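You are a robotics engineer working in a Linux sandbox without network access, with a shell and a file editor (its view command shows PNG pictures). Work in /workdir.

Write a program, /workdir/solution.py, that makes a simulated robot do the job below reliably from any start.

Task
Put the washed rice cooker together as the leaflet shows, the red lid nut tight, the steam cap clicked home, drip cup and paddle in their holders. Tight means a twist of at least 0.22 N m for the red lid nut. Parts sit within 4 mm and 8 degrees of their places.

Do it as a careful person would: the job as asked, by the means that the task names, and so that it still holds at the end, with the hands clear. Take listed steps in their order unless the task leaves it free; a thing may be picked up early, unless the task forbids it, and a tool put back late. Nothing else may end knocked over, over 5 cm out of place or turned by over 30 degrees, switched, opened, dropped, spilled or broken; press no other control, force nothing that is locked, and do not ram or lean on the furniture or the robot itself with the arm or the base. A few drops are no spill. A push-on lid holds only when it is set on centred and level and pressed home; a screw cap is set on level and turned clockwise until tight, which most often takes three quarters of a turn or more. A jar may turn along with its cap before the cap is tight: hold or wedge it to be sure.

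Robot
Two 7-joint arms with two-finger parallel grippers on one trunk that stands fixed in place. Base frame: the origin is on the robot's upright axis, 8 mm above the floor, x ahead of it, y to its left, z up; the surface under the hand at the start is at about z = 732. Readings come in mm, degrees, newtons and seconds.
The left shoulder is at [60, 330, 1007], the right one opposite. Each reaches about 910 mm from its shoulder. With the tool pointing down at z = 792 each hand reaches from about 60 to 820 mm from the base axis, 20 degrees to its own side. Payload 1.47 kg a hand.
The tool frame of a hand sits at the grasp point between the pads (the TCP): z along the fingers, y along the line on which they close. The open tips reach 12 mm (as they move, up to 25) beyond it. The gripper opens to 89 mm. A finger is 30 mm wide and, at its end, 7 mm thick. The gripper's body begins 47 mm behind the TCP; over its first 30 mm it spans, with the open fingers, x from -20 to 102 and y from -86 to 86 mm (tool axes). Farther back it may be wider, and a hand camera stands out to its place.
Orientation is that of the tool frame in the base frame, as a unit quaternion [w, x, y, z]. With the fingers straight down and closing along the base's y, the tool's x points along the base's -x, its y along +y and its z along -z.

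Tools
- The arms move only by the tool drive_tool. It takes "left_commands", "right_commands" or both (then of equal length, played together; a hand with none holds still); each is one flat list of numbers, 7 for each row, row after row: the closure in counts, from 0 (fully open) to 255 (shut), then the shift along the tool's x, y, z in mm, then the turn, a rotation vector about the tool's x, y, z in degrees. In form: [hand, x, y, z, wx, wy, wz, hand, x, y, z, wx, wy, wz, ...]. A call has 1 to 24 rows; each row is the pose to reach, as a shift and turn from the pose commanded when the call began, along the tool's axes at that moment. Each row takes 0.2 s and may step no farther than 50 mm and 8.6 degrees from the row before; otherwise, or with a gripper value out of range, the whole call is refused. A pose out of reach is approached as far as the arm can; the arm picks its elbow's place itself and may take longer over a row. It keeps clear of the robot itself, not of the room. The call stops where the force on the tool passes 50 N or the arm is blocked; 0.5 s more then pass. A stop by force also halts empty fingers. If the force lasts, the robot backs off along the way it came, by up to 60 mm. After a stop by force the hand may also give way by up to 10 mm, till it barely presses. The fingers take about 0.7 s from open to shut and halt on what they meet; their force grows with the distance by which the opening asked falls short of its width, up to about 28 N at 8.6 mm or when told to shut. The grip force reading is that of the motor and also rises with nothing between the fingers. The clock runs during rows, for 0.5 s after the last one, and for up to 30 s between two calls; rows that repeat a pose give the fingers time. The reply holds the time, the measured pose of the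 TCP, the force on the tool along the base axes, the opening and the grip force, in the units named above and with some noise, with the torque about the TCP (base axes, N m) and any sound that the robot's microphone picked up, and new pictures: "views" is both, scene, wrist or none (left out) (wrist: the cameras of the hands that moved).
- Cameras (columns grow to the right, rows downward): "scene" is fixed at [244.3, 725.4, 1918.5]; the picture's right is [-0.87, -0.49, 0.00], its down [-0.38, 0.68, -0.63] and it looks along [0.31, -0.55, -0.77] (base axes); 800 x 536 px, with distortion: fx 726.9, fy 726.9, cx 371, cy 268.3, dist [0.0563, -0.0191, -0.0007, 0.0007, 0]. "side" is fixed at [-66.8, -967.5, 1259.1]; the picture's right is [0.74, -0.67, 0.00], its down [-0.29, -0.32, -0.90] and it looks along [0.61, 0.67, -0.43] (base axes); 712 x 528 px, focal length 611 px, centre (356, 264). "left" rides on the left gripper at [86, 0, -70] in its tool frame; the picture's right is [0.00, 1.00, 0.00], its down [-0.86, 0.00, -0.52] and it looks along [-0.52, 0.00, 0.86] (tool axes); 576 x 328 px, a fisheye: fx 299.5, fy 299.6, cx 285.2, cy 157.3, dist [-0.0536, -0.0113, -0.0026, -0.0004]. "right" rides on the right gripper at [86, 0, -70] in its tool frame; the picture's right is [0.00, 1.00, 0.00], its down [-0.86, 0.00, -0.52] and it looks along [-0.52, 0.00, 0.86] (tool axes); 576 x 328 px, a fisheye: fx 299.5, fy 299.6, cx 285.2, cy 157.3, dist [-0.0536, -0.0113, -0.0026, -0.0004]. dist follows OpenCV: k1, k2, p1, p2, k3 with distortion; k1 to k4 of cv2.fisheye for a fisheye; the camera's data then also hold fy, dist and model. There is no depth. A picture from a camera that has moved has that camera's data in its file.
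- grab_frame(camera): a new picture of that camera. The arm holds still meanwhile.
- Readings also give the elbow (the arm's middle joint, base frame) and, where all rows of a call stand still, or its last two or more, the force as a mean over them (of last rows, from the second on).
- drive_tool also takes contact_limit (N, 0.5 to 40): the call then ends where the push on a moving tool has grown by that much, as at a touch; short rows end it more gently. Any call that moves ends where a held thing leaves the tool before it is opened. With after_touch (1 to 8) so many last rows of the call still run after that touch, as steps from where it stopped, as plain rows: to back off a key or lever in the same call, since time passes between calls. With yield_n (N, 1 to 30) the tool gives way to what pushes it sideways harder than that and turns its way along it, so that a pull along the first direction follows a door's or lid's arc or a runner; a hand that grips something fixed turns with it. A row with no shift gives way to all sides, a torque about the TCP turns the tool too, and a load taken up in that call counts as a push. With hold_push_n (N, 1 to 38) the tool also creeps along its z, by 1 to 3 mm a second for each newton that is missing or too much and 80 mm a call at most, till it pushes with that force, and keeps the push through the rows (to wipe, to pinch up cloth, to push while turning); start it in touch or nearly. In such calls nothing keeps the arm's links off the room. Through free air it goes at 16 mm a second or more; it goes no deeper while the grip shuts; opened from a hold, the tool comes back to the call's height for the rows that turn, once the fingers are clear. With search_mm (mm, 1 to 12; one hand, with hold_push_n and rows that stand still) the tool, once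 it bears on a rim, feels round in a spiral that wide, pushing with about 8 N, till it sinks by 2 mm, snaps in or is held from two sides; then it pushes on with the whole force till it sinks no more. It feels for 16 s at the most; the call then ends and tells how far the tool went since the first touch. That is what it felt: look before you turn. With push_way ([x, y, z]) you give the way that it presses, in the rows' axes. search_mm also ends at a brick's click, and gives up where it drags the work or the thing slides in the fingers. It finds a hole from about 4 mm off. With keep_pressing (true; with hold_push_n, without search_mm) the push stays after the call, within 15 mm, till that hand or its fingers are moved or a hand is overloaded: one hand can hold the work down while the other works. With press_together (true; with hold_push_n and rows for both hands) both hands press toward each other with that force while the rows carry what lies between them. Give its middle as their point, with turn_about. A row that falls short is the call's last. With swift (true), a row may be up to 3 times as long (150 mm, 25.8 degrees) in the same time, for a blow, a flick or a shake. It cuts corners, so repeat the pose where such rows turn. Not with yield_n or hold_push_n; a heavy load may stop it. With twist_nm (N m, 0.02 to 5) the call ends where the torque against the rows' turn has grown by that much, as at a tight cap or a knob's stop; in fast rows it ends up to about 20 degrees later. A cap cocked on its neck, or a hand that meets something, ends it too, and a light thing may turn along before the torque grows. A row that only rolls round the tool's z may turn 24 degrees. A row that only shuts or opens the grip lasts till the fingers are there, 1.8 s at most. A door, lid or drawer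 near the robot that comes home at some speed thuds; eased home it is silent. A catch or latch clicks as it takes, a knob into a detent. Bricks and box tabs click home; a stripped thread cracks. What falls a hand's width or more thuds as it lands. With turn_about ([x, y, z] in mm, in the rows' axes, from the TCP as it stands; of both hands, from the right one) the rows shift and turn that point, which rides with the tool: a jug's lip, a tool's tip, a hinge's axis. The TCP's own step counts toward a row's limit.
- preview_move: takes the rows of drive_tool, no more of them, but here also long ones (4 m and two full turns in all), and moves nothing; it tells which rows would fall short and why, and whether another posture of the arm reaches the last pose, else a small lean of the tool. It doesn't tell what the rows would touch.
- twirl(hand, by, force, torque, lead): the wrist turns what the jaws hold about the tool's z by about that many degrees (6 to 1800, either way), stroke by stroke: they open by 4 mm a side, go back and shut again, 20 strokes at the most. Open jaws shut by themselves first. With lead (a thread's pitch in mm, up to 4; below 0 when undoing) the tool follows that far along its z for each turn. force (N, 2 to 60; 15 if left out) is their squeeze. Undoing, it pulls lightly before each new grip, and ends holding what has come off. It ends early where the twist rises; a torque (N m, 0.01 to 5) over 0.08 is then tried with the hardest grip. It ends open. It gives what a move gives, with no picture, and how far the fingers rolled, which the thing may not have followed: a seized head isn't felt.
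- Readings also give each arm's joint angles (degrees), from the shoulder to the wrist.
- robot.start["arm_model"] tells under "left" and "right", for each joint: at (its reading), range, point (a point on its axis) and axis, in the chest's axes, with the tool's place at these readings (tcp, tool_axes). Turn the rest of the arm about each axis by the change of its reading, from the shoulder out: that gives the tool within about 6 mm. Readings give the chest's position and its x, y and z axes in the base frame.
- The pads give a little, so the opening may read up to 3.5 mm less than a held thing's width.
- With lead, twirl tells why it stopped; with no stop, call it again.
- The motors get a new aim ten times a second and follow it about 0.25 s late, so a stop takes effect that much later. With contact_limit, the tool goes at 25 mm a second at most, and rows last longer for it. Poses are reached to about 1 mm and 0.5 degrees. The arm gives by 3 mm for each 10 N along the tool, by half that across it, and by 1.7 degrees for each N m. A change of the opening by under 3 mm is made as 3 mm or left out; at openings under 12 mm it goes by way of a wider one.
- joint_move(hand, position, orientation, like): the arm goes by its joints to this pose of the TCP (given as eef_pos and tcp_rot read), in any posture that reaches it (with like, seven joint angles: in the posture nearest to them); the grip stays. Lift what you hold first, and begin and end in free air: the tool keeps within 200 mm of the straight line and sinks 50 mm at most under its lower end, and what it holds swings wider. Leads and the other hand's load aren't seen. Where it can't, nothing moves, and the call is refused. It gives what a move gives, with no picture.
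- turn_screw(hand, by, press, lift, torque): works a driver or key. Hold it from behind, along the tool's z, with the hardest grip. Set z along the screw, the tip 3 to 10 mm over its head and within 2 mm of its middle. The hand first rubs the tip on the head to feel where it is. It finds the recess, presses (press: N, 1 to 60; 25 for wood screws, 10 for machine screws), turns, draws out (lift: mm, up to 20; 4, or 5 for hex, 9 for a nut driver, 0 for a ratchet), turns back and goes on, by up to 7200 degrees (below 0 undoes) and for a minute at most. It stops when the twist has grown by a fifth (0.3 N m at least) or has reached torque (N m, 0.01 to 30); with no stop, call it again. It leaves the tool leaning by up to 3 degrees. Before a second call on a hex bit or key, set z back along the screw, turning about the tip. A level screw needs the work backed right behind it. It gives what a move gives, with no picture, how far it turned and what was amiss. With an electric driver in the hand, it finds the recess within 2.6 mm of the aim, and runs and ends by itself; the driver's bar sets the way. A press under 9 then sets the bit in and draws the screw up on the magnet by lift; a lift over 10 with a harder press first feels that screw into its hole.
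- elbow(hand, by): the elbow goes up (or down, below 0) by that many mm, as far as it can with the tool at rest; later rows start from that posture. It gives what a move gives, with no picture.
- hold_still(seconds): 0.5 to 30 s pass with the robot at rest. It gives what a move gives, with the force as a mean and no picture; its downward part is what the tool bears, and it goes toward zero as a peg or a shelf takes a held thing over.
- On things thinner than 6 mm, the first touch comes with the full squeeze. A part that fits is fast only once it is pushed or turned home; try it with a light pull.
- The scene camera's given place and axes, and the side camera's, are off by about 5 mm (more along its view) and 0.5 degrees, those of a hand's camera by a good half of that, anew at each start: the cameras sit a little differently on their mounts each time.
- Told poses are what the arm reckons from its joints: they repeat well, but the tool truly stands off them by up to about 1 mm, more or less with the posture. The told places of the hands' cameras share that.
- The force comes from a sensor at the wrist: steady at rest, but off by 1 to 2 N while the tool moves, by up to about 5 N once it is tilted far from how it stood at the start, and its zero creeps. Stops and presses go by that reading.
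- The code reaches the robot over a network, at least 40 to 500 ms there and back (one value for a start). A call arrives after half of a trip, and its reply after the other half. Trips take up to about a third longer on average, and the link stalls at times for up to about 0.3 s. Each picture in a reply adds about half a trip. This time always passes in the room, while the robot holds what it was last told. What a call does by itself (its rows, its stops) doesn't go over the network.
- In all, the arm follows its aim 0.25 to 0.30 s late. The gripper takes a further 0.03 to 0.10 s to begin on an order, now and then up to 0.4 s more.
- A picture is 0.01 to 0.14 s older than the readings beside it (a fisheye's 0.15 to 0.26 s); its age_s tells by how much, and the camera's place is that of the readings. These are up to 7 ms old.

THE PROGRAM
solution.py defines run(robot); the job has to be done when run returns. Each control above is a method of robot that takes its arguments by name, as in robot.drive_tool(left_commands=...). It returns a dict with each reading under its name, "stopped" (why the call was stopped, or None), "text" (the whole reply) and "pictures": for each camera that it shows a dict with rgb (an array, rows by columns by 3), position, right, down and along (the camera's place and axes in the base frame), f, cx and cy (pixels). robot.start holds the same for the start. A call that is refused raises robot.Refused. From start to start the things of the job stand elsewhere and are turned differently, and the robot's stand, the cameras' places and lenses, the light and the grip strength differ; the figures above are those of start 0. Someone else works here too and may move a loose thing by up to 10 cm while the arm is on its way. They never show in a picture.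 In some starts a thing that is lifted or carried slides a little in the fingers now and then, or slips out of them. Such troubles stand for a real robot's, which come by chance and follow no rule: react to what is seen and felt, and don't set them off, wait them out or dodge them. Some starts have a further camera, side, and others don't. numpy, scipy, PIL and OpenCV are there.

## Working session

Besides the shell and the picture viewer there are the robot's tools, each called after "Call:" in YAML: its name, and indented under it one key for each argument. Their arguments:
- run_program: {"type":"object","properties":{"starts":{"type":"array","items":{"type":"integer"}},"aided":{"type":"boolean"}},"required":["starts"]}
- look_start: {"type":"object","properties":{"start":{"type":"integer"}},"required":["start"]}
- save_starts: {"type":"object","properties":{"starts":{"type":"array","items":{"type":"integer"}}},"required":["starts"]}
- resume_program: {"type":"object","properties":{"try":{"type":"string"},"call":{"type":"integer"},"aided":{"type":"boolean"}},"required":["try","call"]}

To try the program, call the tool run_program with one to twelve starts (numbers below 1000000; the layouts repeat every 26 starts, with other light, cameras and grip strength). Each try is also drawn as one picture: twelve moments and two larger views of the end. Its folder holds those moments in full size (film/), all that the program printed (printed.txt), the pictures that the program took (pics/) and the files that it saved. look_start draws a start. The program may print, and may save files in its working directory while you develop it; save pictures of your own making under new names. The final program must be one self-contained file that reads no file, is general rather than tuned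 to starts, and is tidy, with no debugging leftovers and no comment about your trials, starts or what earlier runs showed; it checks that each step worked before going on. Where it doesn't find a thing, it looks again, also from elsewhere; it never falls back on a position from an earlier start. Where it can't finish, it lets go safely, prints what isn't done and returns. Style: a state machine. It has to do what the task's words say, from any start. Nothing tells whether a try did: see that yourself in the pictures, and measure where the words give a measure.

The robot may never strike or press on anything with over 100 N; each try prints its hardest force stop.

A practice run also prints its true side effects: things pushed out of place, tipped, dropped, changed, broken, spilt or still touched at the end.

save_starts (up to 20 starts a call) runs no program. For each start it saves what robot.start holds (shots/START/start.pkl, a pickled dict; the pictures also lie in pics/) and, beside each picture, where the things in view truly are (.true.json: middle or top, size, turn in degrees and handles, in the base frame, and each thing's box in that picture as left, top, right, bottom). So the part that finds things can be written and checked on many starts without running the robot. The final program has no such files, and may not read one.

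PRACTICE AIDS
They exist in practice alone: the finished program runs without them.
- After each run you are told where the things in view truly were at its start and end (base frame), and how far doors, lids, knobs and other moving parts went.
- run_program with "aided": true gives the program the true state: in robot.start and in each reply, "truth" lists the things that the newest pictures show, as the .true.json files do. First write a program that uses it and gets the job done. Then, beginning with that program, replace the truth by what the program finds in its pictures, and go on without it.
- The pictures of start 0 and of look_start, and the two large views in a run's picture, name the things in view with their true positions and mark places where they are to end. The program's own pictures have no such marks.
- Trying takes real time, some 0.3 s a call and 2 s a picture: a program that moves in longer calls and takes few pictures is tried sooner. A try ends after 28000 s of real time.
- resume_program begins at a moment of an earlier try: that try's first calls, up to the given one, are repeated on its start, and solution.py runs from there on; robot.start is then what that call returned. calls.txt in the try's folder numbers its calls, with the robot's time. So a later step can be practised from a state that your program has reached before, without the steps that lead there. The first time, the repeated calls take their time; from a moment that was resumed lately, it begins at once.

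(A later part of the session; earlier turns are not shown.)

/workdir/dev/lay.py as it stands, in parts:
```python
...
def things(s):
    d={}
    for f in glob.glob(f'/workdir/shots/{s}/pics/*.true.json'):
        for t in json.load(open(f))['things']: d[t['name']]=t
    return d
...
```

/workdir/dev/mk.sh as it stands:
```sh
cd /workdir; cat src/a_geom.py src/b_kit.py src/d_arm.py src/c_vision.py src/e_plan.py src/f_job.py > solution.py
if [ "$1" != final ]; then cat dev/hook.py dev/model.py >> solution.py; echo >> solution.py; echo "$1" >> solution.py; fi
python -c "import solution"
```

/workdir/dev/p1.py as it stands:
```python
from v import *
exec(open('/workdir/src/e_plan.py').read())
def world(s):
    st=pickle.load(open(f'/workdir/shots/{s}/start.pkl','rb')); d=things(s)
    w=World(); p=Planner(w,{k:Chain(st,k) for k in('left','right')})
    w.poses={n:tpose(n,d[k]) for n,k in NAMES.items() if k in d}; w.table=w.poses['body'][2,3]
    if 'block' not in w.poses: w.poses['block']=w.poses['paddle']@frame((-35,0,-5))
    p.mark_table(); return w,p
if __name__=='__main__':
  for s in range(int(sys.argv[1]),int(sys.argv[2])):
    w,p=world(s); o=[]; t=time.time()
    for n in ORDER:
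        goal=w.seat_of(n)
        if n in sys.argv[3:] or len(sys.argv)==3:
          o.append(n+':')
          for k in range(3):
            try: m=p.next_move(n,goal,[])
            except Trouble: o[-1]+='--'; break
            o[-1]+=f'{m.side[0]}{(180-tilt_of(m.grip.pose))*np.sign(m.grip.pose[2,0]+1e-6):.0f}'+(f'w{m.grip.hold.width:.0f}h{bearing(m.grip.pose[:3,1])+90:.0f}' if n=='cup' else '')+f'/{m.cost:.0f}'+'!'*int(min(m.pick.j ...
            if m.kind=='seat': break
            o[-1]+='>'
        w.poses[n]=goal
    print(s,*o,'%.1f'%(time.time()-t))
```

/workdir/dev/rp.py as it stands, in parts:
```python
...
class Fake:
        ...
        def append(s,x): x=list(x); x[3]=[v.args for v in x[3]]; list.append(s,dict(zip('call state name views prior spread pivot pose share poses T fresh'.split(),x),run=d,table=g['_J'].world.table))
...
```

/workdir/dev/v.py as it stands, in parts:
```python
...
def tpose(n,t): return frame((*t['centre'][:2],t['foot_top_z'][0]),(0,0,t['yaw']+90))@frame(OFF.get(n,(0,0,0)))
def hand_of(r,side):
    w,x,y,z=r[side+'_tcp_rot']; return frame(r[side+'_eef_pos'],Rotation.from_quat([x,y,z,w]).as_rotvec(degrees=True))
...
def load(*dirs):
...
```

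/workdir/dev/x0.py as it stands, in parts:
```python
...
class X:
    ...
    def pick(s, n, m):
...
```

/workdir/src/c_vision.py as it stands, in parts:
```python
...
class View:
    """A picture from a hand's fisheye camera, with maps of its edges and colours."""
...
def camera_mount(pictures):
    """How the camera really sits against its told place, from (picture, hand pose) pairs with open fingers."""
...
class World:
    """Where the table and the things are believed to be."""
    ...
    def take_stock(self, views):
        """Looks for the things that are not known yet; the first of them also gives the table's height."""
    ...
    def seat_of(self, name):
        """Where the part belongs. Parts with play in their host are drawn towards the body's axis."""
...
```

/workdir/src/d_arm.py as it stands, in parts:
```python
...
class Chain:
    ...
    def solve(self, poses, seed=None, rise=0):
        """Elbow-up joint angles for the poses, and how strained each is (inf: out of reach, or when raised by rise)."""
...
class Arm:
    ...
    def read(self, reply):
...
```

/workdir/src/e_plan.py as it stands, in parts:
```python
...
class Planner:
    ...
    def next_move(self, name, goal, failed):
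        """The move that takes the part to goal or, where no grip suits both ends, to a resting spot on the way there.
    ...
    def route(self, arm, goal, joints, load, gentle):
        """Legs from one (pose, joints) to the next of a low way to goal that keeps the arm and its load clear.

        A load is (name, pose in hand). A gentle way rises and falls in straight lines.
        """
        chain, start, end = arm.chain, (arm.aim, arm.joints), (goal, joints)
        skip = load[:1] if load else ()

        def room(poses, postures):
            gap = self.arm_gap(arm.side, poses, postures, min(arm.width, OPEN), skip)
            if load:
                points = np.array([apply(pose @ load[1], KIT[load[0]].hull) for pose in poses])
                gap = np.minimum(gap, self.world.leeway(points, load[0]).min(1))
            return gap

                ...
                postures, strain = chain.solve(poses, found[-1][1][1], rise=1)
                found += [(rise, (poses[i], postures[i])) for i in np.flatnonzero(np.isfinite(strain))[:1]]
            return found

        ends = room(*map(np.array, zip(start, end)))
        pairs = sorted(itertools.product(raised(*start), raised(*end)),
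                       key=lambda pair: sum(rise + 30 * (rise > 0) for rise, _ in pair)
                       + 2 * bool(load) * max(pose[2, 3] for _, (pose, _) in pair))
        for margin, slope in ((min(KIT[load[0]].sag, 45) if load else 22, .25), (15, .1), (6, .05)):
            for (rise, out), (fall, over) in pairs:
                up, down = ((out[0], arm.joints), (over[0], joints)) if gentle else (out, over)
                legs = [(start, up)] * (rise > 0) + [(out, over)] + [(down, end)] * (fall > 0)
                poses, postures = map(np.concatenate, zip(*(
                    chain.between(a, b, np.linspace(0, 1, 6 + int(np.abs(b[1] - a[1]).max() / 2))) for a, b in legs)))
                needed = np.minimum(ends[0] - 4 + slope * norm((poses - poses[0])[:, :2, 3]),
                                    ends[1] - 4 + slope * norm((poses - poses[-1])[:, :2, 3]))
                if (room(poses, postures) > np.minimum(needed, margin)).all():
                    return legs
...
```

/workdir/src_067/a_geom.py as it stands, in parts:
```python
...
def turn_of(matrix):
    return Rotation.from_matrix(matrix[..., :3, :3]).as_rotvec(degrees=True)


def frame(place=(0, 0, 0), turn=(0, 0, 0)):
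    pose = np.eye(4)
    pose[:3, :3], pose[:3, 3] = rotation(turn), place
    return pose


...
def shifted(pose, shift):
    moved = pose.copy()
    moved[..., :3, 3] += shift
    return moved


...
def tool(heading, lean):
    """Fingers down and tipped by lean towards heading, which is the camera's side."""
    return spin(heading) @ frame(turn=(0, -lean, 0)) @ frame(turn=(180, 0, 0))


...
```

```bash
cd /workdir; python - <<'E'
p='src/e_plan.py'; s=open(p).read()
old="""        for margin, slope in ((min(KIT[load[0]].sag, 45) if load else 22, .25), (15, .1), (6, .05)):
"""
new="""        for margin, slope in ((min(KIT[load[0]].sag, 45), .25) if gentle else (70, .45), (30, .25), (15, .1), (6, .05)):
"""
assert old in s; s=s.replace(old,new)
old="""A gentle way rises and falls in straight lines.
"""
new="""A gentle way rises and falls in straight lines; a swift one needs more room.
"""
assert old in s; s=s.replace(old,new)
open(p,'w').write(s)
E
awk 'length>120' src/*.py; cd dev; cat > r1.py <<'E'
"""empty-hand routes: legs, top height and time"""
from p1 import *
import types
for s in range(0,26,3):
    w,p=world(s); o=[]; at={}; tt=0
    for side,ch in p.chains.items():
        ow=np.sign(ch.shoulder[1]); g=shifted(tool(20*ow,20),(400,460*ow,1080)); at[side]=(g,ch.solve([g])[0][0])
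    park=dict(at)
    def go(side,g,seed):
        global tt
        ch=p.chains[side]; j=ch.solve([g],seed)[0][0]; t=time.time()
        L=p.route(types.SimpleNamespace(chain=ch,aim=at[side][0],joints=at[side][1],side=side,width=OPEN),g,j,None,False); tt+=time.time()-t; at[side]=(g,j)
        return '%d/%.0f'%(len(L),max(l[k][0][2,3] for l in L for k in(0,1)))
    for n in ORDER:
        goal=w.seat_of(n); m=p.next_move(n,goal,[]); r=n+':'
        for k in at:
            if k!=m.side and at[k] is not park[k]: r+='p'+go(k,*park[k])+','; at[k]=park[k]
        r+=go(m.side,shifted(m.pick.pose@m.grip.pose,45*UP),m.pick.joints); o.append(r)
        g=shifted(m.put.pose@m.grip.pose,48*UP); at[m.side]=(g,p.chains[m.side].solve([g],m.put.joints)[0][0]); w.poses[n]=goal
    print(s,*o,'%.1fs'%tt,flush=True)
E
timeout 500 python r1.py
```

```text
0 pot:2/1080 insert:p2/1080,2/1080 gasket:3/975 plate:3/974 lid:3/1041 nut:p1/1080,2/1080 cap:p2/1080,2/1080 pin:3/1102 weight:2/1174 paddle:3/1021 cup:3/979 1.1s
3 pot:2/1080 insert:3/992 gasket:3/984 plate:3/985 lid:3/1052 nut:3/1075 cap:3/1026 pin:3/1026 weight:2/1075 paddle:p2/1120,2/1080 cup:p1/1080,1/1080 1.0s
6 pot:2/1080 insert:p2/1080,2/1080 gasket:3/982 plate:3/983 lid:3/1051 nut:2/1123 cap:p2/1080,2/1080 pin:3/1024 weight:2/1072 paddle:3/1032 cup:p1/1080,1/1080 1.0s
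9 pot:1/1080 insert:3/999 gasket:p2/1080,1/1080 plate:3/1040 lid:3/1058 nut:2/1190 cap:p2/1080,1/1080 pin:3/1190 weight:p1/1080,2/1080 paddle:p2/1080,2/1080 cup:p1/1080,1/1080 1.1s
12 pot:2/1080 insert:p2/1080,2/1080 gasket:3/986 plate:2/1147 lid:3/1054 nut:2/1187 cap:3/1079 pin:3/1258 weight:2/1127 paddle:3/1034 cup:3/1042 1.1s
15 pot:1/1080 insert:3/982 gasket:p2/1080,1/1080 plate:3/975 lid:3/1043 nut:p1/1080,1/1080 cap:3/1176 pin:2/975 weight:2/1114 paddle:3/1022 cup:p2/1080,1/1080 1.1s
18 pot:2/1080 insert:p2/1080,2/1080 gasket:3/988 plate:3/989 lid:3/1056 nut:p1/1080,2/1080 cap:p2/1080,2/1080 pin:p1/1080,1/1080 weight:p1/1080,2/1080 paddle:p2/1080,1/1080 cup:p1/1080,1/1080 1.0s
21 pot:1/1080 insert:p2/1080,2/1080 gasket:3/975 plate:3/1024 lid:3/1042 nut:2/1174 cap:p2/1080,2/1080 pin:2/974 weight:2/1174 paddle:2/1051 cup:p1/1080,1/1080 1.3s
24 pot:1/1080 insert:p2/1080,2/1080 gasket:3/987 plate:3/1036 lid:3/1054 nut:2/1126 cap:3/1187 pin:p1/1080,1/1080 weight:2/1186 paddle:2/1013 cup:p1/1080,1/1080 1.0s
```

```bash
cd /workdir; bash dev/mk.sh final; grep -c "dev hook" solution.py; awk 'length>120' solution.py; cp -r src src_073
```

```text
0
```

Call:
run_program:
  starts: [192,193,194,195,196,197,198,199,200,201]

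```text
start 192: the program ran to its end; ended at 975 s after 564 calls; force stops 0; side effects: none; picture: runs/073_start192/film.png
truly, at the start (base frame, mm): rice cooker body middle [685.0, -122.0, 823.0], turned -92.0 degrees; inner pot middle [866.0, 193.0, 804.0], turned -104.0 degrees; steaming insert middle [559.0, 131.0, 779.0], turned -98.0 degrees; grey sealing gasket middle [643.0, -378.0, 755.0], turned -89.0 degrees; steel pressure plate middle [864.0, -371.0, 775.0], turned -90.0 degrees; cream lid shell middle [629.0, -623.0, 768.0], turned -119.0 degrees; pressure weight middle [648.0, 250.0, 762.0], turned -63.0 degrees; red float pin middle [562.0, 362.0, 768.0], turned -85.0 degrees; drip cup middle [870.0, -505.0, 772.0], turned -96.0 degrees; rice paddle middle [637.0, 344.0, 836.0], turned -85.0 degrees; red lid nut middle [584.0, 245.0, 760.0], turned -90.0 degrees; black steam cap middle [571.0, 318.0, 771.0], turned -85.0 degrees
truly, at the end (base frame, mm): rice cooker body middle [685.0, -122.0, 823.0], turned -92.0 degrees; inner pot middle [695.0, -124.0, 839.0], turned -94.0 degrees; steaming insert middle [695.0, -124.0, 818.0], turned -116.0 degrees; grey sealing gasket middle [695.0, -124.0, 878.0], turned -108.0 degrees; steel pressure plate middle [704.0, -125.0, 906.0], turned -93.0 degrees; cream lid shell middle [695.0, -124.0, 908.0], turned -93.0 degrees; pressure weight middle [747.0, -127.0, 930.0], turned -96.0 degrees; red float pin middle [710.0, -73.0, 907.0], turned -50.0 degrees; drip cup middle [699.0, 2.0, 822.0], turned -93.0 degrees; rice paddle middle [687.0, -256.0, 861.0], turned 1.0 degrees; red lid nut middle [695.0, -125.0, 924.0], turned -133.0 degrees; black steam cap middle [704.0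, -177.0, 913.0], turned -57.0 degrees; draining block middle [604.0, 341.0, 769.0], turned -85.0 degrees
The inner pot is in place.
The steaming insert is in place.
The sealing gasket is in place.
The pressure plate is in place.
Trouble: the lid shell is not where it was
The lid shell is in place.
The red lid nut is in place.
The steam cap is in place.
The float pin is in place.
The pressure weight is in place.
The rice paddle is in place.
The drip cup is in place.

start 193: the program ran to its end; ended at 769 s after 481 calls; force stops 0; side effects: none; picture: runs/073_start193/film.png
truly, at the start (base frame, mm): rice cooker body middle [675.0, -224.0, 816.0], turned -98.0 degrees; inner pot middle [840.0, 33.0, 798.0], turned -100.0 degrees; steaming insert middle [632.0, 19.0, 773.0], turned -101.0 degrees; grey sealing gasket middle [589.0, -477.0, 749.0], turned -106.0 degrees; steel pressure plate middle [798.0, -519.0, 768.0], turned -102.0 degrees; cream lid shell middle [549.0, -689.0, 762.0], turned -107.0 degrees; pressure weight middle [679.0, 127.0, 755.0], turned -97.0 degrees; red float pin middle [575.0, 287.0, 762.0], turned -75.0 degrees; drip cup middle [775.0, -652.0, 766.0], turned -71.0 degrees; rice paddle middle [652.0, 281.0, 829.0], turned -75.0 degrees; red lid nut middle [513.0, 125.0, 754.0], turned -64.0 degrees; black steam cap middle [591.0, 245.0, 765.0], turned -75.0 degrees; draining block middle [620.0, 273.0, 763.0], turned -75.0 degrees
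truly, at the end (base frame, mm): rice cooker body middle [675.0, -224.0, 816.0], turned -98.0 degrees; inner pot middle [683.0, -227.0, 833.0], turned -100.0 degrees; steaming insert middle [684.0, -227.0, 812.0], turned -115.0 degrees; grey sealing gasket middle [683.0, -227.0, 872.0], turned -86.0 degrees; steel pressure plate middle [693.0, -229.0, 899.0], turned -98.0 degrees; cream lid shell middle [683.0, -228.0, 902.0], turned -98.0 degrees; pressure weight middle [736.0, -235.0, 923.0], turned -135.0 degrees; red float pin middle [703.0, -178.0, 901.0], turned -113.0 degrees; drip cup middle [701.0, -101.0, 816.0], turned -98.0 degrees; rice paddle middle [665.0, -357.0, 854.0], turned -4.0 degrees; red lid nut middle [684.0, -228.0, 918.0], turned -108.0 degrees; black steam cap middle [688.0, -281.0, 907.0], turned 172.0 degrees; draining block middle [620.0, 273.0, 763.0], turned -75.0 degrees
The inner pot is in place.
The steaming insert is in place.
The sealing gasket is in place.
The pressure plate is in place.
The lid shell is in place.
The red lid nut is in place.
The steam cap is in place.
The float pin is in place.
The pressure weight is in place.
The rice paddle is in place.
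The drip cup is in place.

start 194: the program did not end by itself; ended at 28745 s after 15607 calls; force stops 0; side effects: none; picture: runs/073_start194/film.png
truly, at the start (base frame, mm): rice cooker body middle [669.0, -167.0, 819.0], turned -90.0 degrees; inner pot middle [856.0, 116.0, 801.0], turned -95.0 degrees; steaming insert middle [630.0, 66.0, 776.0], turned -85.0 degrees; grey sealing gasket middle [589.0, -412.0, 752.0], turned -90.0 degrees; steel pressure plate middle [798.0, -426.0, 771.0], turned -89.0 degrees; cream lid shell middle [660.0, -626.0, 765.0], turned -89.0 degrees; pressure weight middle [489.0, 117.0, 758.0], turned -98.0 degrees; red float pin middle [488.0, 338.0, 765.0], turned -80.0 degrees; drip cup middle [795.0, -605.0, 769.0], turned -115.0 degrees; rice paddle middle [564.0, 326.0, 832.0], turned -80.0 degrees; red lid nut middle [630.0, 210.0, 756.0], turned -76.0 degrees; black steam cap middle [501.0, 295.0, 767.0], turned -80.0 degrees; draining block middle [531.0, 321.0, 766.0], turned -80.0 degrees
truly, at the end (base frame, mm): rice cooker body middle [669.0, -167.0, 819.0], turned -90.0 degrees; inner pot middle [679.0, -169.0, 836.0], turned -89.0 degrees; steaming insert middle [678.0, -169.0, 815.0], turned -83.0 degrees; grey sealing gasket middle [680.0, -168.0, 875.0], turned -108.0 degrees; steel pressure plate middle [689.0, -169.0, 902.0], turned -91.0 degrees; cream lid shell middle [679.0, -168.0, 905.0], turned -91.0 degrees; pressure weight middle [731.0, -169.0, 926.0], turned -127.0 degrees; red float pin middle [691.0, -117.0, 904.0], turned 180.0 degrees; drip cup middle [795.0, -605.0, 769.0], turned -115.0 degrees; rice paddle middle [630.0, 159.0, 750.0], turned 90.0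 degrees; red lid nut middle [679.0, -169.0, 920.0], turned 142.0 degrees; black steam cap middle [690.0, -220.0, 910.0], turned 147.0 degrees; draining block middle [527.0, 319.0, 766.0], turned -79.0 degrees
The inner pot is in place.
The steaming insert is in place.
The sealing gasket is in place.
The pressure plate is in place.
Trouble: the lid shell does not go into its seat
Trouble: the lid shell does not go into its seat
The lid shell is in place.
Trouble: the red lid nut does not sit in the fingers as it should
Trouble: the red lid nut does not go into its seat
Trouble: the red lid nut is not in its seat
Trouble: the red lid nut is not in its seat
Trouble: the red lid nut is not in its seat
Trouble: the red lid nut is not in its seat
Trouble: the lid shell is not where it should be
The red lid nut is in place.
Trouble: the steam cap is not where it was
The steam cap is in place.
The float pin is in place.
The pressure weight is in place.
Trouble: the cooker body is not where it should be

start 195: the program ran to its end; ended at 851 s after 488 calls; force stops 0; side effects: none; picture: runs/073_start195/film.png
truly, at the start (base frame, mm): rice cooker body middle [654.0, -176.0, 814.0], turned -86.0 degrees; inner pot middle [823.0, 131.0, 796.0], turned -87.0 degrees; steaming insert middle [530.0, 61.0, 771.0], turned -84.0 degrees; grey sealing gasket middle [514.0, -461.0, 747.0], turned -76.0 degrees; steel pressure plate middle [850.0, -426.0, 766.0], turned -82.0 degrees; cream lid shell middle [594.0, -683.0, 760.0], turned -93.0 degrees; pressure weight middle [607.0, 198.0, 753.0], turned -71.0 degrees; red float pin middle [555.0, 364.0, 760.0], turned -116.0 degrees; drip cup middle [797.0, -623.0, 764.0], turned -110.0 degrees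; rice paddle middle [610.0, 309.0, 827.0], turned -116.0 degrees; red lid nut middle [403.0, 35.0, 751.0], turned -68.0 degrees; black steam cap middle [540.0, 321.0, 762.0], turned -116.0 degrees; draining block middle [580.0, 324.0, 761.0], turned -116.0 degrees
truly, at the end (base frame, mm): rice cooker body middle [654.0, -176.0, 814.0], turned -86.0 degrees; inner pot middle [664.0, -177.0, 831.0], turned -86.0 degrees; steaming insert middle [664.0, -177.0, 810.0], turned -96.0 degrees; grey sealing gasket middle [663.0, -177.0, 870.0], turned -41.0 degrees; steel pressure plate middle [672.0, -176.0, 897.0], turned -87.0 degrees; cream lid shell middle [662.0, -176.0, 900.0], turned -86.0 degrees; pressure weight middle [715.0, -173.0, 921.0], turned -113.0 degrees; red float pin middle [670.0, -124.0, 899.0], turned -86.0 degrees; drip cup middle [653.0, -49.0, 814.0], turned 94.0 degrees; rice paddle middle [673.0, -308.0, 852.0], turned 8.0 degrees; red lid nut middle [663.0, -177.0, 915.0], turned -104.0 degrees; black steam cap middle [678.0, -227.0, 905.0], turned 154.0 degrees; draining block middle [580.0, 324.0, 761.0], turned -116.0 degrees
The inner pot is in place.
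The steaming insert is in place.
The sealing gasket is in place.
The pressure plate is in place.
The lid shell is in place.
The red lid nut is in place.
The steam cap is in place.
The float pin is in place.
The pressure weight is in place.
The rice paddle is in place.
The drip cup is in place.

start 196: the program ran to its end; ended at 1051 s after 631 calls; force stops 0; side effects: none; picture: runs/073_start196/film.png
truly, at the start (base frame, mm): rice cooker body middle [662.0, -36.0, 820.0], turned -81.0 degrees; inner pot middle [907.0, 183.0, 802.0], turned -58.0 degrees; steaming insert middle [606.0, 211.0, 777.0], turned -82.0 degrees; grey sealing gasket middle [674.0, -295.0, 753.0], turned -84.0 degrees; steel pressure plate middle [898.0, -283.0, 772.0], turned -86.0 degrees; cream lid shell middle [677.0, -503.0, 766.0], turned -79.0 degrees; pressure weight middle [690.0, 324.0, 759.0], turned -98.0 degrees; red float pin middle [589.0, 468.0, 766.0], turned -102.0 degrees; drip cup middle [924.0, -428.0, 770.0], turned -45.0 degrees; rice paddle middle [656.0, 428.0, 833.0], turned -102.0 degrees; red lid nut middle [443.0, 175.0, 757.0], turned -49.0 degrees; black steam cap middle [585.0, 423.0, 768.0], turned -102.0 degrees
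truly, at the end (base frame, mm): rice cooker body middle [662.0, -36.0, 820.0], turned -81.0 degrees; inner pot middle [673.0, -37.0, 837.0], turned -82.0 degrees; steaming insert middle [672.0, -37.0, 816.0], turned -104.0 degrees; grey sealing gasket middle [672.0, -37.0, 876.0], turned -107.0 degrees; steel pressure plate middle [682.0, -36.0, 903.0], turned -82.0 degrees; cream lid shell middle [672.0, -38.0, 906.0], turned -82.0 degrees; pressure weight middle [724.0, -30.0, 927.0], turned -165.0 degrees; red float pin middle [676.0, 15.0, 905.0], turned -157.0 degrees; drip cup middle [652.0, 89.0, 820.0], turned 99.0 degrees; rice paddle middle [690.0, -166.0, 858.0], turned 12.0 degrees; red lid nut middle [672.0, -38.0, 921.0], turned -94.0 degrees; black steam cap middle [691.0, -88.0, 911.0], turned -82.0 degrees; draining block middle [623.0, 435.0, 767.0], turned -101.0 degrees
The inner pot is in place.
The steaming insert is in place.
The sealing gasket is in place.
The pressure plate is in place.
The lid shell is in place.
The red lid nut is in place.
The steam cap is in place.
The float pin is in place.
The pressure weight is in place.
Trouble: the fingers did not close on the rice paddle
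The rice paddle is in place.
The drip cup is in place.

start 197: the program ran to its end; ended at 935 s after 575 calls; force stops 0; side effects: none; picture: runs/073_start197/film.png
truly, at the start (base frame, mm): rice cooker body middle [641.0, 22.0, 808.0], turned -82.0 degrees; inner pot middle [924.0, 248.0, 789.0], turned -76.0 degrees; steaming insert middle [661.0, 261.0, 764.0], turned -83.0 degrees; grey sealing gasket middle [651.0, -249.0, 740.0], turned -68.0 degrees; steel pressure plate middle [887.0, -204.0, 760.0], turned -77.0 degrees; cream lid shell middle [707.0, -472.0, 753.0], turned -84.0 degrees; pressure weight middle [593.0, 389.0, 746.0], turned -93.0 degrees; red float pin middle [554.0, 494.0, 753.0], turned -61.0 degrees; drip cup middle [934.0, -373.0, 757.0], turned -59.0 degrees; rice paddle middle [631.0, 507.0, 821.0], turned -61.0 degrees; red lid nut middle [535.0, 310.0, 745.0], turned -98.0 degrees; black steam cap middle [580.0, 457.0, 756.0], turned -61.0 degrees; draining block middle [601.0, 491.0, 754.0], turned -61.0 degrees
truly, at the end (base frame, mm): rice cooker body middle [641.0, 22.0, 808.0], turned -82.0 degrees; inner pot middle [651.0, 22.0, 824.0], turned -83.0 degrees; steaming insert middle [651.0, 22.0, 803.0], turned -102.0 degrees; grey sealing gasket middle [651.0, 22.0, 863.0], turned -92.0 degrees; steel pressure plate middle [660.0, 23.0, 891.0], turned -83.0 degrees; cream lid shell middle [650.0, 21.0, 893.0], turned -83.0 degrees; pressure weight middle [702.0, 28.0, 914.0], turned -86.0 degrees; red float pin middle [655.0, 75.0, 892.0], turned -121.0 degrees; drip cup middle [632.0, 147.0, 807.0], turned 98.0 degrees; rice paddle middle [668.0, -109.0, 846.0], turned 12.0 degrees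; red lid nut middle [651.0, 21.0, 909.0], turned -85.0 degrees; black steam cap middle [669.0, -29.0, 898.0], turned -83.0 degrees; draining block middle [601.0, 491.0, 754.0], turned -61.0 degrees
Trouble: the left arm was stopped on its way: stopped in row 8 (left hand): the held thing left the tool; the commanded pose is now the measured one
The inner pot is in place.
The steaming insert is in place.
The sealing gasket is in place.
The pressure plate is in place.
The lid shell is in place.
The red lid nut is in place.
The steam cap is in place.
The float pin is in place.
The pressure weight is in place.
The rice paddle is in place.
The drip cup is in place.

start 198: the program ran to its end; ended at 858 s after 524 calls; force stops 0; side effects: none; picture: runs/073_start198/film.png
truly, at the start (base frame, mm): rice cooker body middle [681.0, -118.0, 807.0], turned -87.0 degrees; inner pot middle [806.0, 179.0, 788.0], turned -78.0 degrees; steaming insert middle [518.0, 111.0, 763.0], turned -87.0 degrees; grey sealing gasket middle [583.0, -404.0, 739.0], turned -87.0 degrees; steel pressure plate middle [839.0, -360.0, 759.0], turned -87.0 degrees; cream lid shell middle [657.0, -618.0, 752.0], turned -94.0 degrees; pressure weight middle [660.0, 234.0, 745.0], turned -118.0 degrees; red float pin middle [543.0, 411.0, 752.0], turned -95.0 degrees; drip cup middle [887.0, -493.0, 756.0], turned -109.0 degrees; rice paddle middle [614.0, 380.0, 820.0], turned -95.0 degrees; red lid nut middle [439.0, 246.0, 744.0], turned -65.0 degrees; black steam cap middle [544.0, 365.0, 755.0], turned -95.0 degrees; draining block middle [581.0, 382.0, 753.0], turned -95.0 degrees
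truly, at the end (base frame, mm): rice cooker body middle [681.0, -118.0, 807.0], turned -87.0 degrees; inner pot middle [690.0, -119.0, 823.0], turned -88.0 degrees; steaming insert middle [691.0, -119.0, 802.0], turned -100.0 degrees; grey sealing gasket middle [691.0, -120.0, 862.0], turned -55.0 degrees; steel pressure plate middle [700.0, -120.0, 890.0], turned -88.0 degrees; cream lid shell middle [691.0, -121.0, 892.0], turned -88.0 degrees; pressure weight middle [743.0, -118.0, 913.0], turned -146.0 degrees; red float pin middle [700.0, -68.0, 891.0], turned -58.0 degrees; drip cup middle [684.0, 8.0, 806.0], turned -87.0 degrees; rice paddle middle [696.0, -251.0, 845.0], turned 6.0 degrees; red lid nut middle [691.0, -120.0, 908.0], turned -116.0 degrees; black steam cap middle [705.0, -172.0, 897.0], turned 107.0 degrees; draining block middle [581.0, 382.0, 753.0], turned -95.0 degrees
The inner pot is in place.
The steaming insert is in place.
The sealing gasket is in place.
The pressure plate is in place.
The lid shell is in place.
The red lid nut is in place.
The steam cap is in place.
The float pin is in place.
The pressure weight is in place.
The rice paddle is in place.
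The drip cup is in place.

start 199: the program ran to its end; ended at 1038 s after 511 calls; force stops 0; side effects: none; picture: runs/073_start199/film.png
truly, at the start (base frame, mm): rice cooker body middle [646.0, -34.0, 813.0], turned -88.0 degrees; inner pot middle [924.0, 218.0, 794.0], turned -63.0 degrees; steaming insert middle [649.0, 226.0, 769.0], turned -83.0 degrees; grey sealing gasket middle [553.0, -315.0, 745.0], turned -86.0 degrees; steel pressure plate middle [864.0, -274.0, 765.0], turned -86.0 degrees; cream lid shell middle [675.0, -526.0, 758.0], turned -61.0 degrees; pressure weight middle [509.0, 226.0, 752.0], turned -103.0 degrees; red float pin middle [489.0, 430.0, 758.0], turned -50.0 degrees; drip cup middle [877.0, -400.0, 762.0], turned -89.0 degrees; rice paddle middle [561.0, 458.0, 826.0], turned -50.0 degrees; red lid nut middle [501.0, 295.0, 750.0], turned -88.0 degrees; black steam cap middle [522.0, 399.0, 761.0], turned -50.0 degrees
truly, at the end (base frame, mm): rice cooker body middle [646.0, -34.0, 813.0], turned -88.0 degrees; inner pot middle [656.0, -36.0, 829.0], turned -89.0 degrees; steaming insert middle [657.0, -36.0, 808.0], turned -97.0 degrees; grey sealing gasket middle [655.0, -36.0, 868.0], turned -55.0 degrees; steel pressure plate middle [664.0, -36.0, 896.0], turned -88.0 degrees; cream lid shell middle [654.0, -36.0, 898.0], turned -88.0 degrees; pressure weight middle [707.0, -35.0, 920.0], turned -116.0 degrees; red float pin middle [665.0, 16.0, 897.0], turned -45.0 degrees; drip cup middle [651.0, 92.0, 812.0], turned 92.0 degrees; rice paddle middle [659.0, -167.0, 851.0], turned 5.0 degrees; red lid nut middle [654.0, -37.0, 914.0], turned -123.0 degrees; black steam cap middle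 [668.0, -88.0, 903.0], turned -178.0 degrees; draining block middle [536.0, 436.0, 759.0], turned -50.0 degrees
The inner pot is in place.
The steaming insert is in place.
The sealing gasket is in place.
The pressure plate is in place.
The lid shell is in place.
The red lid nut is in place.
The steam cap is in place.
The float pin is in place.
The pressure weight is in place.
The rice paddle is in place.
The drip cup is in place.

start 200: the program ran to its end; ended at 813 s after 506 calls; force stops 0; side effects: none; picture: runs/073_start200/film.png
truly, at the start (base frame, mm): rice cooker body middle [651.0, -186.0, 822.0], turned -98.0 degrees; inner pot middle [850.0, 88.0, 803.0], turned -95.0 degrees; steaming insert middle [560.0, 68.0, 778.0], turned -93.0 degrees; grey sealing gasket middle [553.0, -438.0, 754.0], turned -92.0 degrees; steel pressure plate middle [798.0, -460.0, 774.0], turned -96.0 degrees; cream lid shell middle [560.0, -658.0, 767.0], turned -100.0 degrees; pressure weight middle [677.0, 95.0, 761.0], turned -101.0 degrees; red float pin middle [592.0, 356.0, 767.0], turned -110.0 degrees; drip cup middle [820.0, -603.0, 771.0], turned -90.0 degrees; rice paddle middle [652.0, 307.0, 835.0], turned -110.0 degrees; red lid nut middle [724.0, 147.0, 759.0], turned -97.0 degrees; black steam cap middle [581.0, 312.0, 770.0], turned -110.0 degrees
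truly, at the end (base frame, mm): rice cooker body middle [651.0, -186.0, 822.0], turned -98.0 degrees; inner pot middle [659.0, -189.0, 838.0], turned -99.0 degrees; steaming insert middle [659.0, -189.0, 817.0], turned -117.0 degrees; grey sealing gasket middle [660.0, -189.0, 877.0], turned -71.0 degrees; steel pressure plate middle [669.0, -191.0, 905.0], turned -99.0 degrees; cream lid shell middle [659.0, -189.0, 907.0], turned -99.0 degrees; pressure weight middle [711.0, -198.0, 929.0], turned -125.0 degrees; red float pin middle [680.0, -139.0, 906.0], turned -85.0 degrees; drip cup middle [678.0, -64.0, 821.0], turned -98.0 degrees; rice paddle middle [640.0, -319.0, 860.0], turned -5.0 degrees; red lid nut middle [660.0, -189.0, 923.0], turned 156.0 degrees; black steam cap middle [663.0, -242.0, 912.0], turned -100.0 degrees; draining block middle [620.0, 319.0, 768.0], turned -110.0 degrees
The inner pot is in place.
The steaming insert is in place.
The sealing gasket is in place.
The pressure plate is in place.
The lid shell is in place.
The red lid nut is in place.
The steam cap is in place.
The float pin is in place.
The pressure weight is in place.
The rice paddle is in place.
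The drip cup is in place.

start 201: the program ran to its end; ended at 807 s after 509 calls; force stops 0; side effects: none; picture: runs/073_start201/film.png
truly, at the start (base frame, mm): rice cooker body middle [726.0, -207.0, 824.0], turned -101.0 degrees; inner pot middle [887.0, 74.0, 806.0], turned -84.0 degrees; steaming insert middle [658.0, 47.0, 781.0], turned -87.0 degrees; grey sealing gasket middle [578.0, -445.0, 757.0], turned -102.0 degrees; steel pressure plate middle [811.0, -477.0, 776.0], turned -100.0 degrees; cream lid shell middle [599.0, -671.0, 770.0], turned -106.0 degrees; pressure weight middle [703.0, 209.0, 763.0], turned -125.0 degrees; red float pin middle [675.0, 329.0, 770.0], turned -101.0 degrees; drip cup middle [859.0, -625.0, 774.0], turned -94.0 degrees; rice paddle middle [743.0, 290.0, 837.0], turned -101.0 degrees; red lid nut middle [551.0, 178.0, 762.0], turned -75.0 degrees; black steam cap middle [672.0, 284.0, 773.0], turned -101.0 degrees
truly, at the end (base frame, mm): rice cooker body middle [726.0, -207.0, 824.0], turned -101.0 degrees; inner pot middle [733.0, -211.0, 841.0], turned -101.0 degrees; steaming insert middle [734.0, -211.0, 820.0], turned -113.0 degrees; grey sealing gasket middle [734.0, -211.0, 880.0], turned -39.0 degrees; steel pressure plate middle [744.0, -212.0, 907.0], turned -102.0 degrees; cream lid shell middle [734.0, -209.0, 910.0], turned -102.0 degrees; pressure weight middle [786.0, -220.0, 931.0], turned 162.0 degrees; red float pin middle [757.0, -161.0, 909.0], turned -57.0 degrees; drip cup middle [757.0, -86.0, 824.0], turned 80.0 degrees; rice paddle middle [708.0, -339.0, 862.0], turned -7.0 degrees; red lid nut middle [734.0, -210.0, 926.0], turned -129.0 degrees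; black steam cap middle [735.0, -263.0, 915.0], turned -71.0 degrees
The inner pot is in place.
The steaming insert is in place.
The sealing gasket is in place.
The pressure plate is in place.
The lid shell is in place.
The red lid nut is in place.
The steam cap is in place.
The float pin is in place.
The pressure weight is in place.
The rice paddle is in place.
The drip cup is in place.
```

```bash
cd /workdir/runs/073_start194; ls film; ls pics | grep png | wc -l; ls pics | grep png | sed 's/.png//' | tr '\n' ' ' | cut -c1-2500; echo; tail -70 calls.txt | awk '{printf "%s ",substr($4,1,1)}'; echo; du -sh .; df -h /workdir | tail -1
```

```text
00_0s.png
01_301s.png
02_1085s.png
03_3065s.png
04_4634s.png
05_7007s.png
06_9552s.png
07_11731s.png
08_14408s.png
09_19616s.png
10_24087s.png
11_28745s.png
2408
000_left 000_right 000_scene 000_side 004_left 007_left 011_left 014_left 018_right 021_right 025_right 028_right 033_left 057_left 073_left 079_right 098_right 10002_left 10018_left 10021_left 10025_left 10029_left 10033_left 10039_left 10043_left 10059_left 10062_left 10066_left 10070_left 10074_left 10080_left 10084_left 10100_left 10103_left 10107_left 10111_left 10115_left 10121_left 10125_left 10141_left 10144_left 10148_left 10152_left 10156_left 10162_left 10166_left 1017_left 10184_left 10187_left 10191_left 10195_left 10199_left 10205_left 10209_left 1020_left 10232_left 10235_left 10239_left 10243_left 10247_left 10253_left 10257_left 1025_left 10273_left 10276_left 10280_left 10284_left 10288_left 10294_left 10298_left 1029_left 10314_left 10317_left 10321_left 10325_left 10329_left 10335_left 10339_left 1033_left 10361_left 10364_left 10368_left 10373_left 10378_left 1037_left 10384_left 10388_left 10410_left 10413_left 10417_left 1041_left 10421_left 10425_left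 10431_left 10435_left 10452_left 10455_left 10459_left 10463_left 10467_left 10473_left 10477_left 10493_left 10496_left 10500_left 10504_left 10508_left 10514_left 10518_left 10534_left 10537_left 10541_left 10545_left 10549_left 10555_left 10559_left 10575_left 10578_left 1057_left 10582_left 10586_left 10590_left 10596_left 10600_left 1060_left 10616_left 10619_left 10623_left 10627_left 10631_left 10637_left 10641_left 1064_left 10664_left 10667_left 10671_left 10675_left 10679_left 10685_left 10689_left 1069_left 10707_left 10710_left 10714_left 10718_left 10722_left 10728_left 10732_left 1073_left 10753_left 10756_left 10760_left 10764_left 10768_left 10774_left 10778_left 1077_left 10801_left 10804_left 10808_left 10812_left 10816_left 1081_left 10822_left 10826_left 10842_left 10845_left 10849_left 10853_left 10857_left 10863_left 10867_left 10883_left 10886_left 10890_left 10895_left 10899_left 10905_left 10909_left 10928_left 10931_left 10935_left 10939_left 10943_left 10949_left 10953_left 10969_left 10972_left 10976_left 10980_left 10984_left 10990_left 10994_left 11010_left 11013_left 11017_left 11021_left 11025_left 11031_left 11035_left 1104_left 11051_left 11054_left 11058_left 11062_left 11066_left 11072_left 11076_left 1107_left 11097_left 11100_left 11104_left 11108_left 11112_left 11118_left 1111_left 11122_left 11138_left 11141_left 11145_left 11149_left 11153_left 11159_left 1115_left 11163_left 11183_left 11186_left 11190_left 11194_left 11198_left 1119_left 111_

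d d d d d d d d d d d d j d h g j h g j j h g j j h g j j h g j j j j h g j j h g d d d d d d d d d d d d d d d d d j d h g j h g j j h g j 
530M	.
/dev/vda        252G   16G   66G  19% /
```

View /workdir/runs/073_start194/film.png

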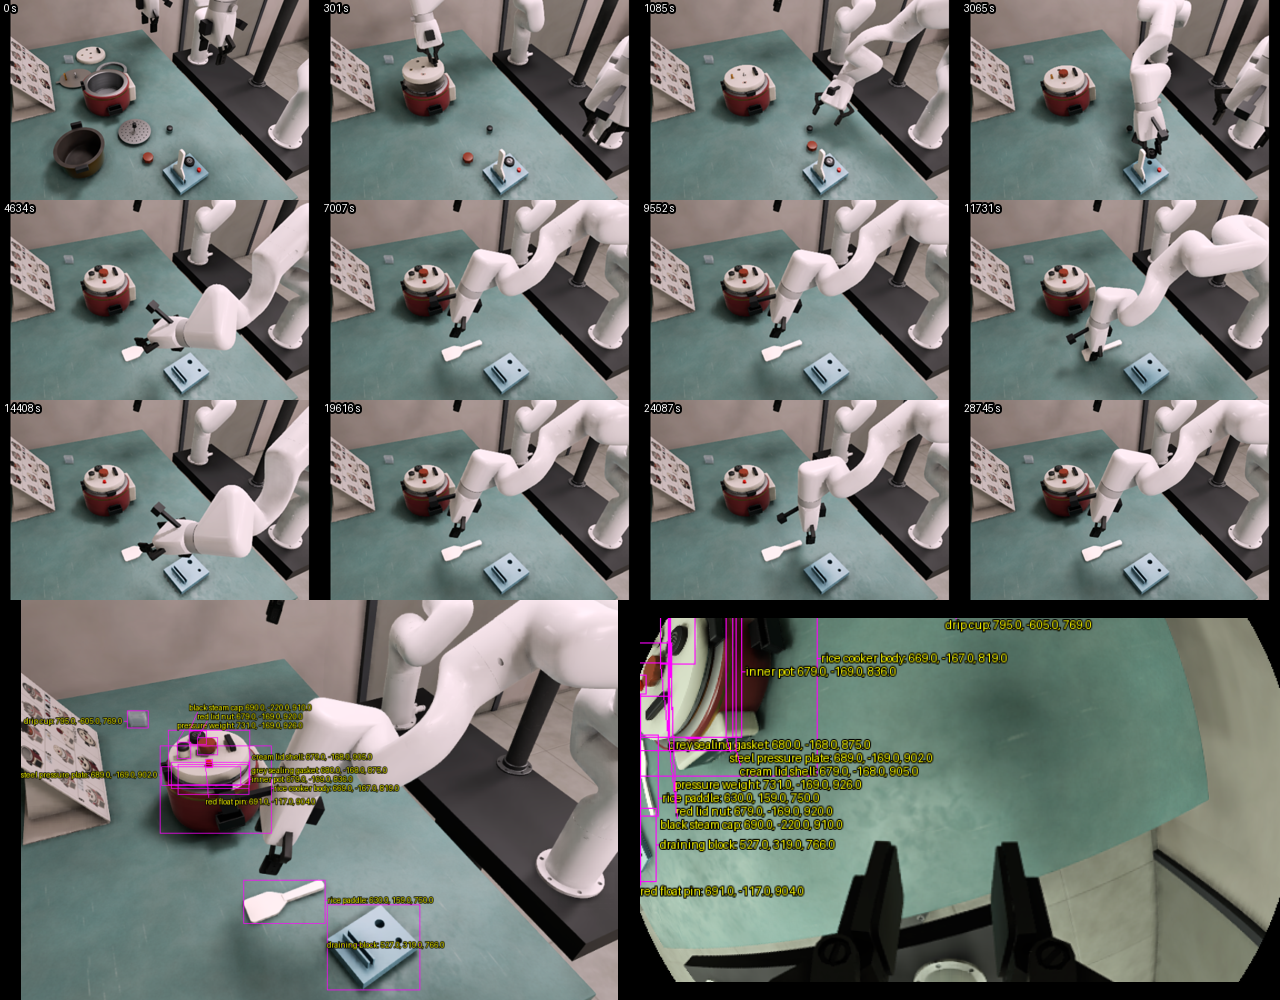

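```bash
cd /workdir/runs/073_start194; ls pics | grep png | sed 's/.png//' | sort -n | head -175 | sed 's/_left/l/;s/_right/r/' | tr '\n' ' '; python - <<'E'
import cv2,numpy as np,glob,os
F=sorted(glob.glob('pics/*_left.png')+glob.glob('pics/*_right.png'),key=lambda f:int(os.path.basename(f).split('_')[0]))
def mont(fs,out,cols=3,sc=.9):
    T=[]
    for f in fs:
        im=cv2.imread(f); cv2.putText(im,os.path.basename(f)[:-4],(5,20),0,.6,(0,255,255),2); T.append(cv2.resize(im,None,fx=sc,fy=sc))
    while len(T)%cols: T.append(T[0]*0)
    cv2.imwrite(out,np.vstack([np.hstack(T[i:i+cols]) for i in range(0,len(T),cols)]))
mont([F[3],F[7]]+F[-7:],'/tmp/m1.png')
E
```

```text
000l 000r 000_scene 000_side 004l 007l 011l 014l 018r 021r 025r 028r 033l 057l 073l 079r 098r 111r 118r 142r 149r 153r 157r 178r 187r 193r 210r 219r 291r 395r 398r 402r 406r 416r 427r 495r 608r 612r 615r 618r 630r 633r 641r 646r 661r 677l 680l 685l 689l 693l 697l 700l 722l 725l 729l 733l 737l 741l 745l 765l 768l 772l 776l 781l 785l 788l 804l 807l 811l 816l 820l 824l 827l 848l 851l 856l 860l 864l 868l 871l 890l 894l 898l 902l 906l 910l 913l 931l 935l 939l 943l 947l 951l 954l 974l 978l 982l 986l 990l 994l 998l 1017l 1020l 1025l 1029l 1033l 1037l 1041l 1057l 1060l 1064l 1069l 1073l 1077l 1081l 1104l 1107l 1111l 1115l 1119l 1124l 1128l 1147l 1150l 1154l 1158l 1162l 1166l 1169l 1187l 1190l 1194l 1198l 1202l 1206l 1209l 1232l 1235l 1239l 1243l 1247l 1251l 1254l 1273l 1276l 1280l 1284l 1289l 1293l 1301r 1313r 1316r 1321r 1369r 1453l 1458l 1461l 1465l 1469l 1473l 1481r 1492r 1495r 1504r 1508r 1511r 1517r 1521r 1528l 1535r 1538r 1545l 1550r 1561r 1570r 
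```

View /tmp/m1.png

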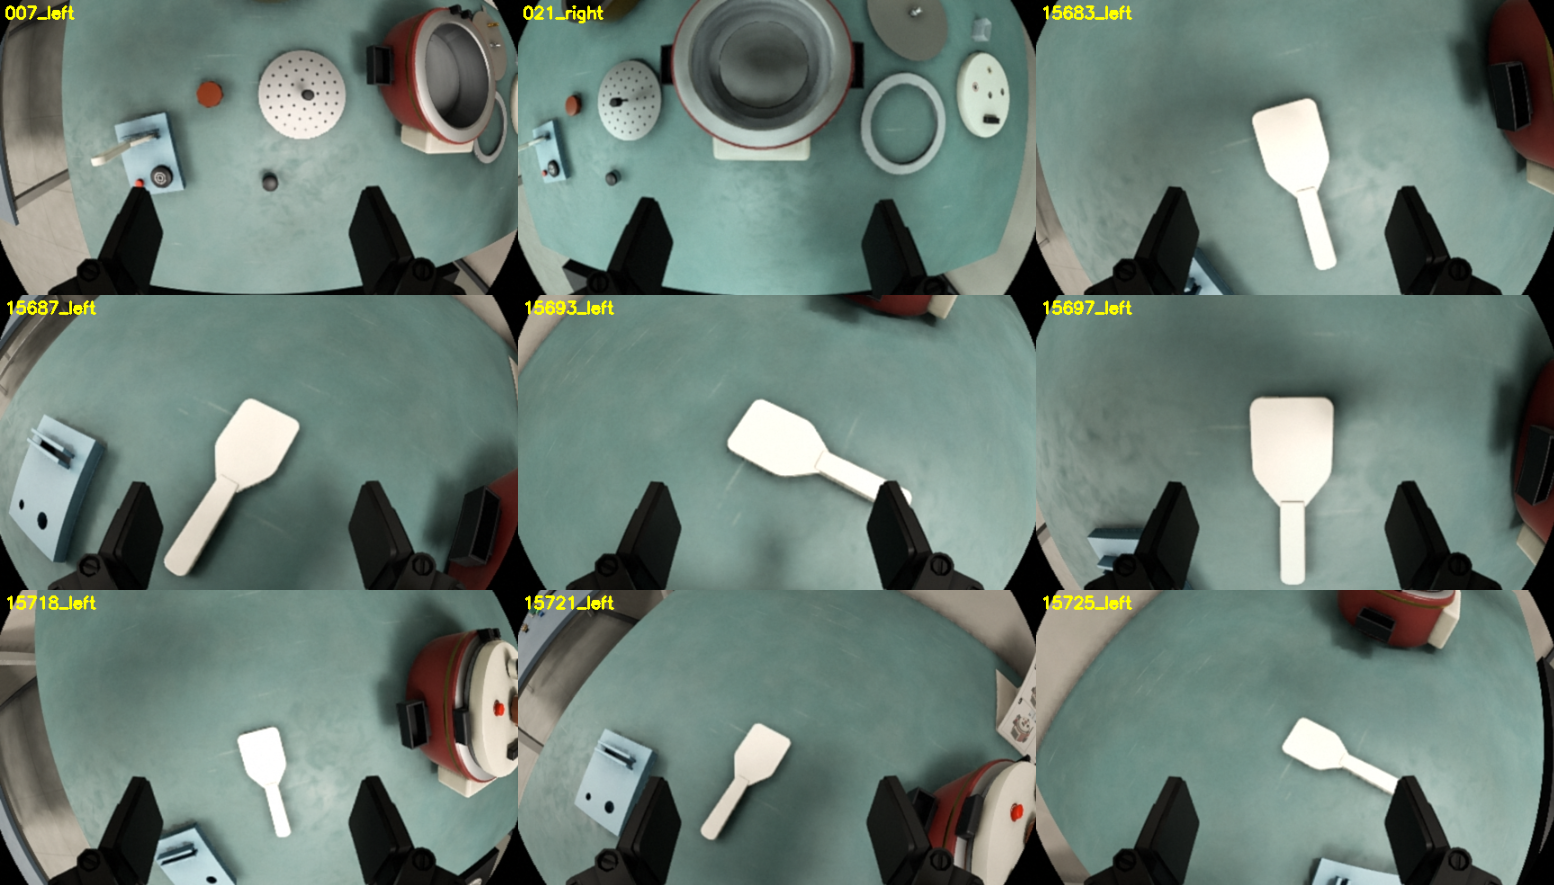

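Call:
save_starts:
  starts: [194]

```text
shots/194: start.pkl, pics/000_scene.true.json, pics/000_right.true.json, pics/000_left.true.json, pics/000_side.true.json
```

```bash
cd /workdir/dev; cat > s194.py <<'E'
from p1 import *
import json,os
RUN='/workdir/runs/073_start194'
st=pickle.load(open('/workdir/shots/194/start.pkl','rb'))
K={s:inv(hand_of(st,s))@View(st['pictures'][s],frame(),None,frame()).pose for s in('left','right')}
def pic(n):
    f=glob.glob(RUN+'/pics/%03d_[lr]*.png'%n)[0]; side=f[:-4].split('_')[-1]; d=json.load(open(f[:-4]+'.json')); d['rgb']=cv2.imread(f)[...,::-1]
    return side,d,View(d,frame(),None,frame()).pose@inv(K[side])
M={}; SH={}
for side,ns in(('left',(4,7,11,14)),('right',(18,21,25,28))):
    M[side],SH[side]=camera_mount([pic(n)[1:] for n in ns])
def view(n,opening=OPEN):
    side,d,h=pic(n); v=View(d,h,opening,M[side]); v.rgb=d['rgb']; v.name=str(n); return v
if __name__=='__main__':
    for s in M: print(s,K[s][:3,3],M[s][:3,3],turn_of(M[s]),SH[s])
    w=World(); w.take_stock([view(n) for n in(4,7,11,14,18,21,25,28)]); print(w.table)
    d=things(194)
    for n,k in NAMES.items():
        if k in d and n in w.poses: print(n,(w.poses[n]-tpose(n,d[k]))[:3,3])
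E
python s194.py
```

```text
left [ 85.46  -0.17 -70.27] [0.8  0.26 2.43] [0.01 0.12 0.18] 0.9296875
right [ 86.4   -1.33 -71.7 ] [ 2.82 -5.49  2.34] [-0.02  0.09 -0.17] 0.5967741935483871
751.2381808261835
body [1.14 2.86 6.24]
pot [-1.35  1.68  6.24]
insert [-1.28  1.43  6.24]
gasket [2.31 4.35 6.24]
plate [1.45 4.06 6.24]
lid [2.05 4.78 6.24]
nut [-1.24  1.66  6.24]
cap [-1.67  0.2   2.2 ]
pin [-1.83  0.52  2.2 ]
weight [1.58 4.88 6.24]
paddle [0.48 1.7  3.2 ]
cup [1.23 3.34 6.24]
block [-0.93  0.28  6.24]
```

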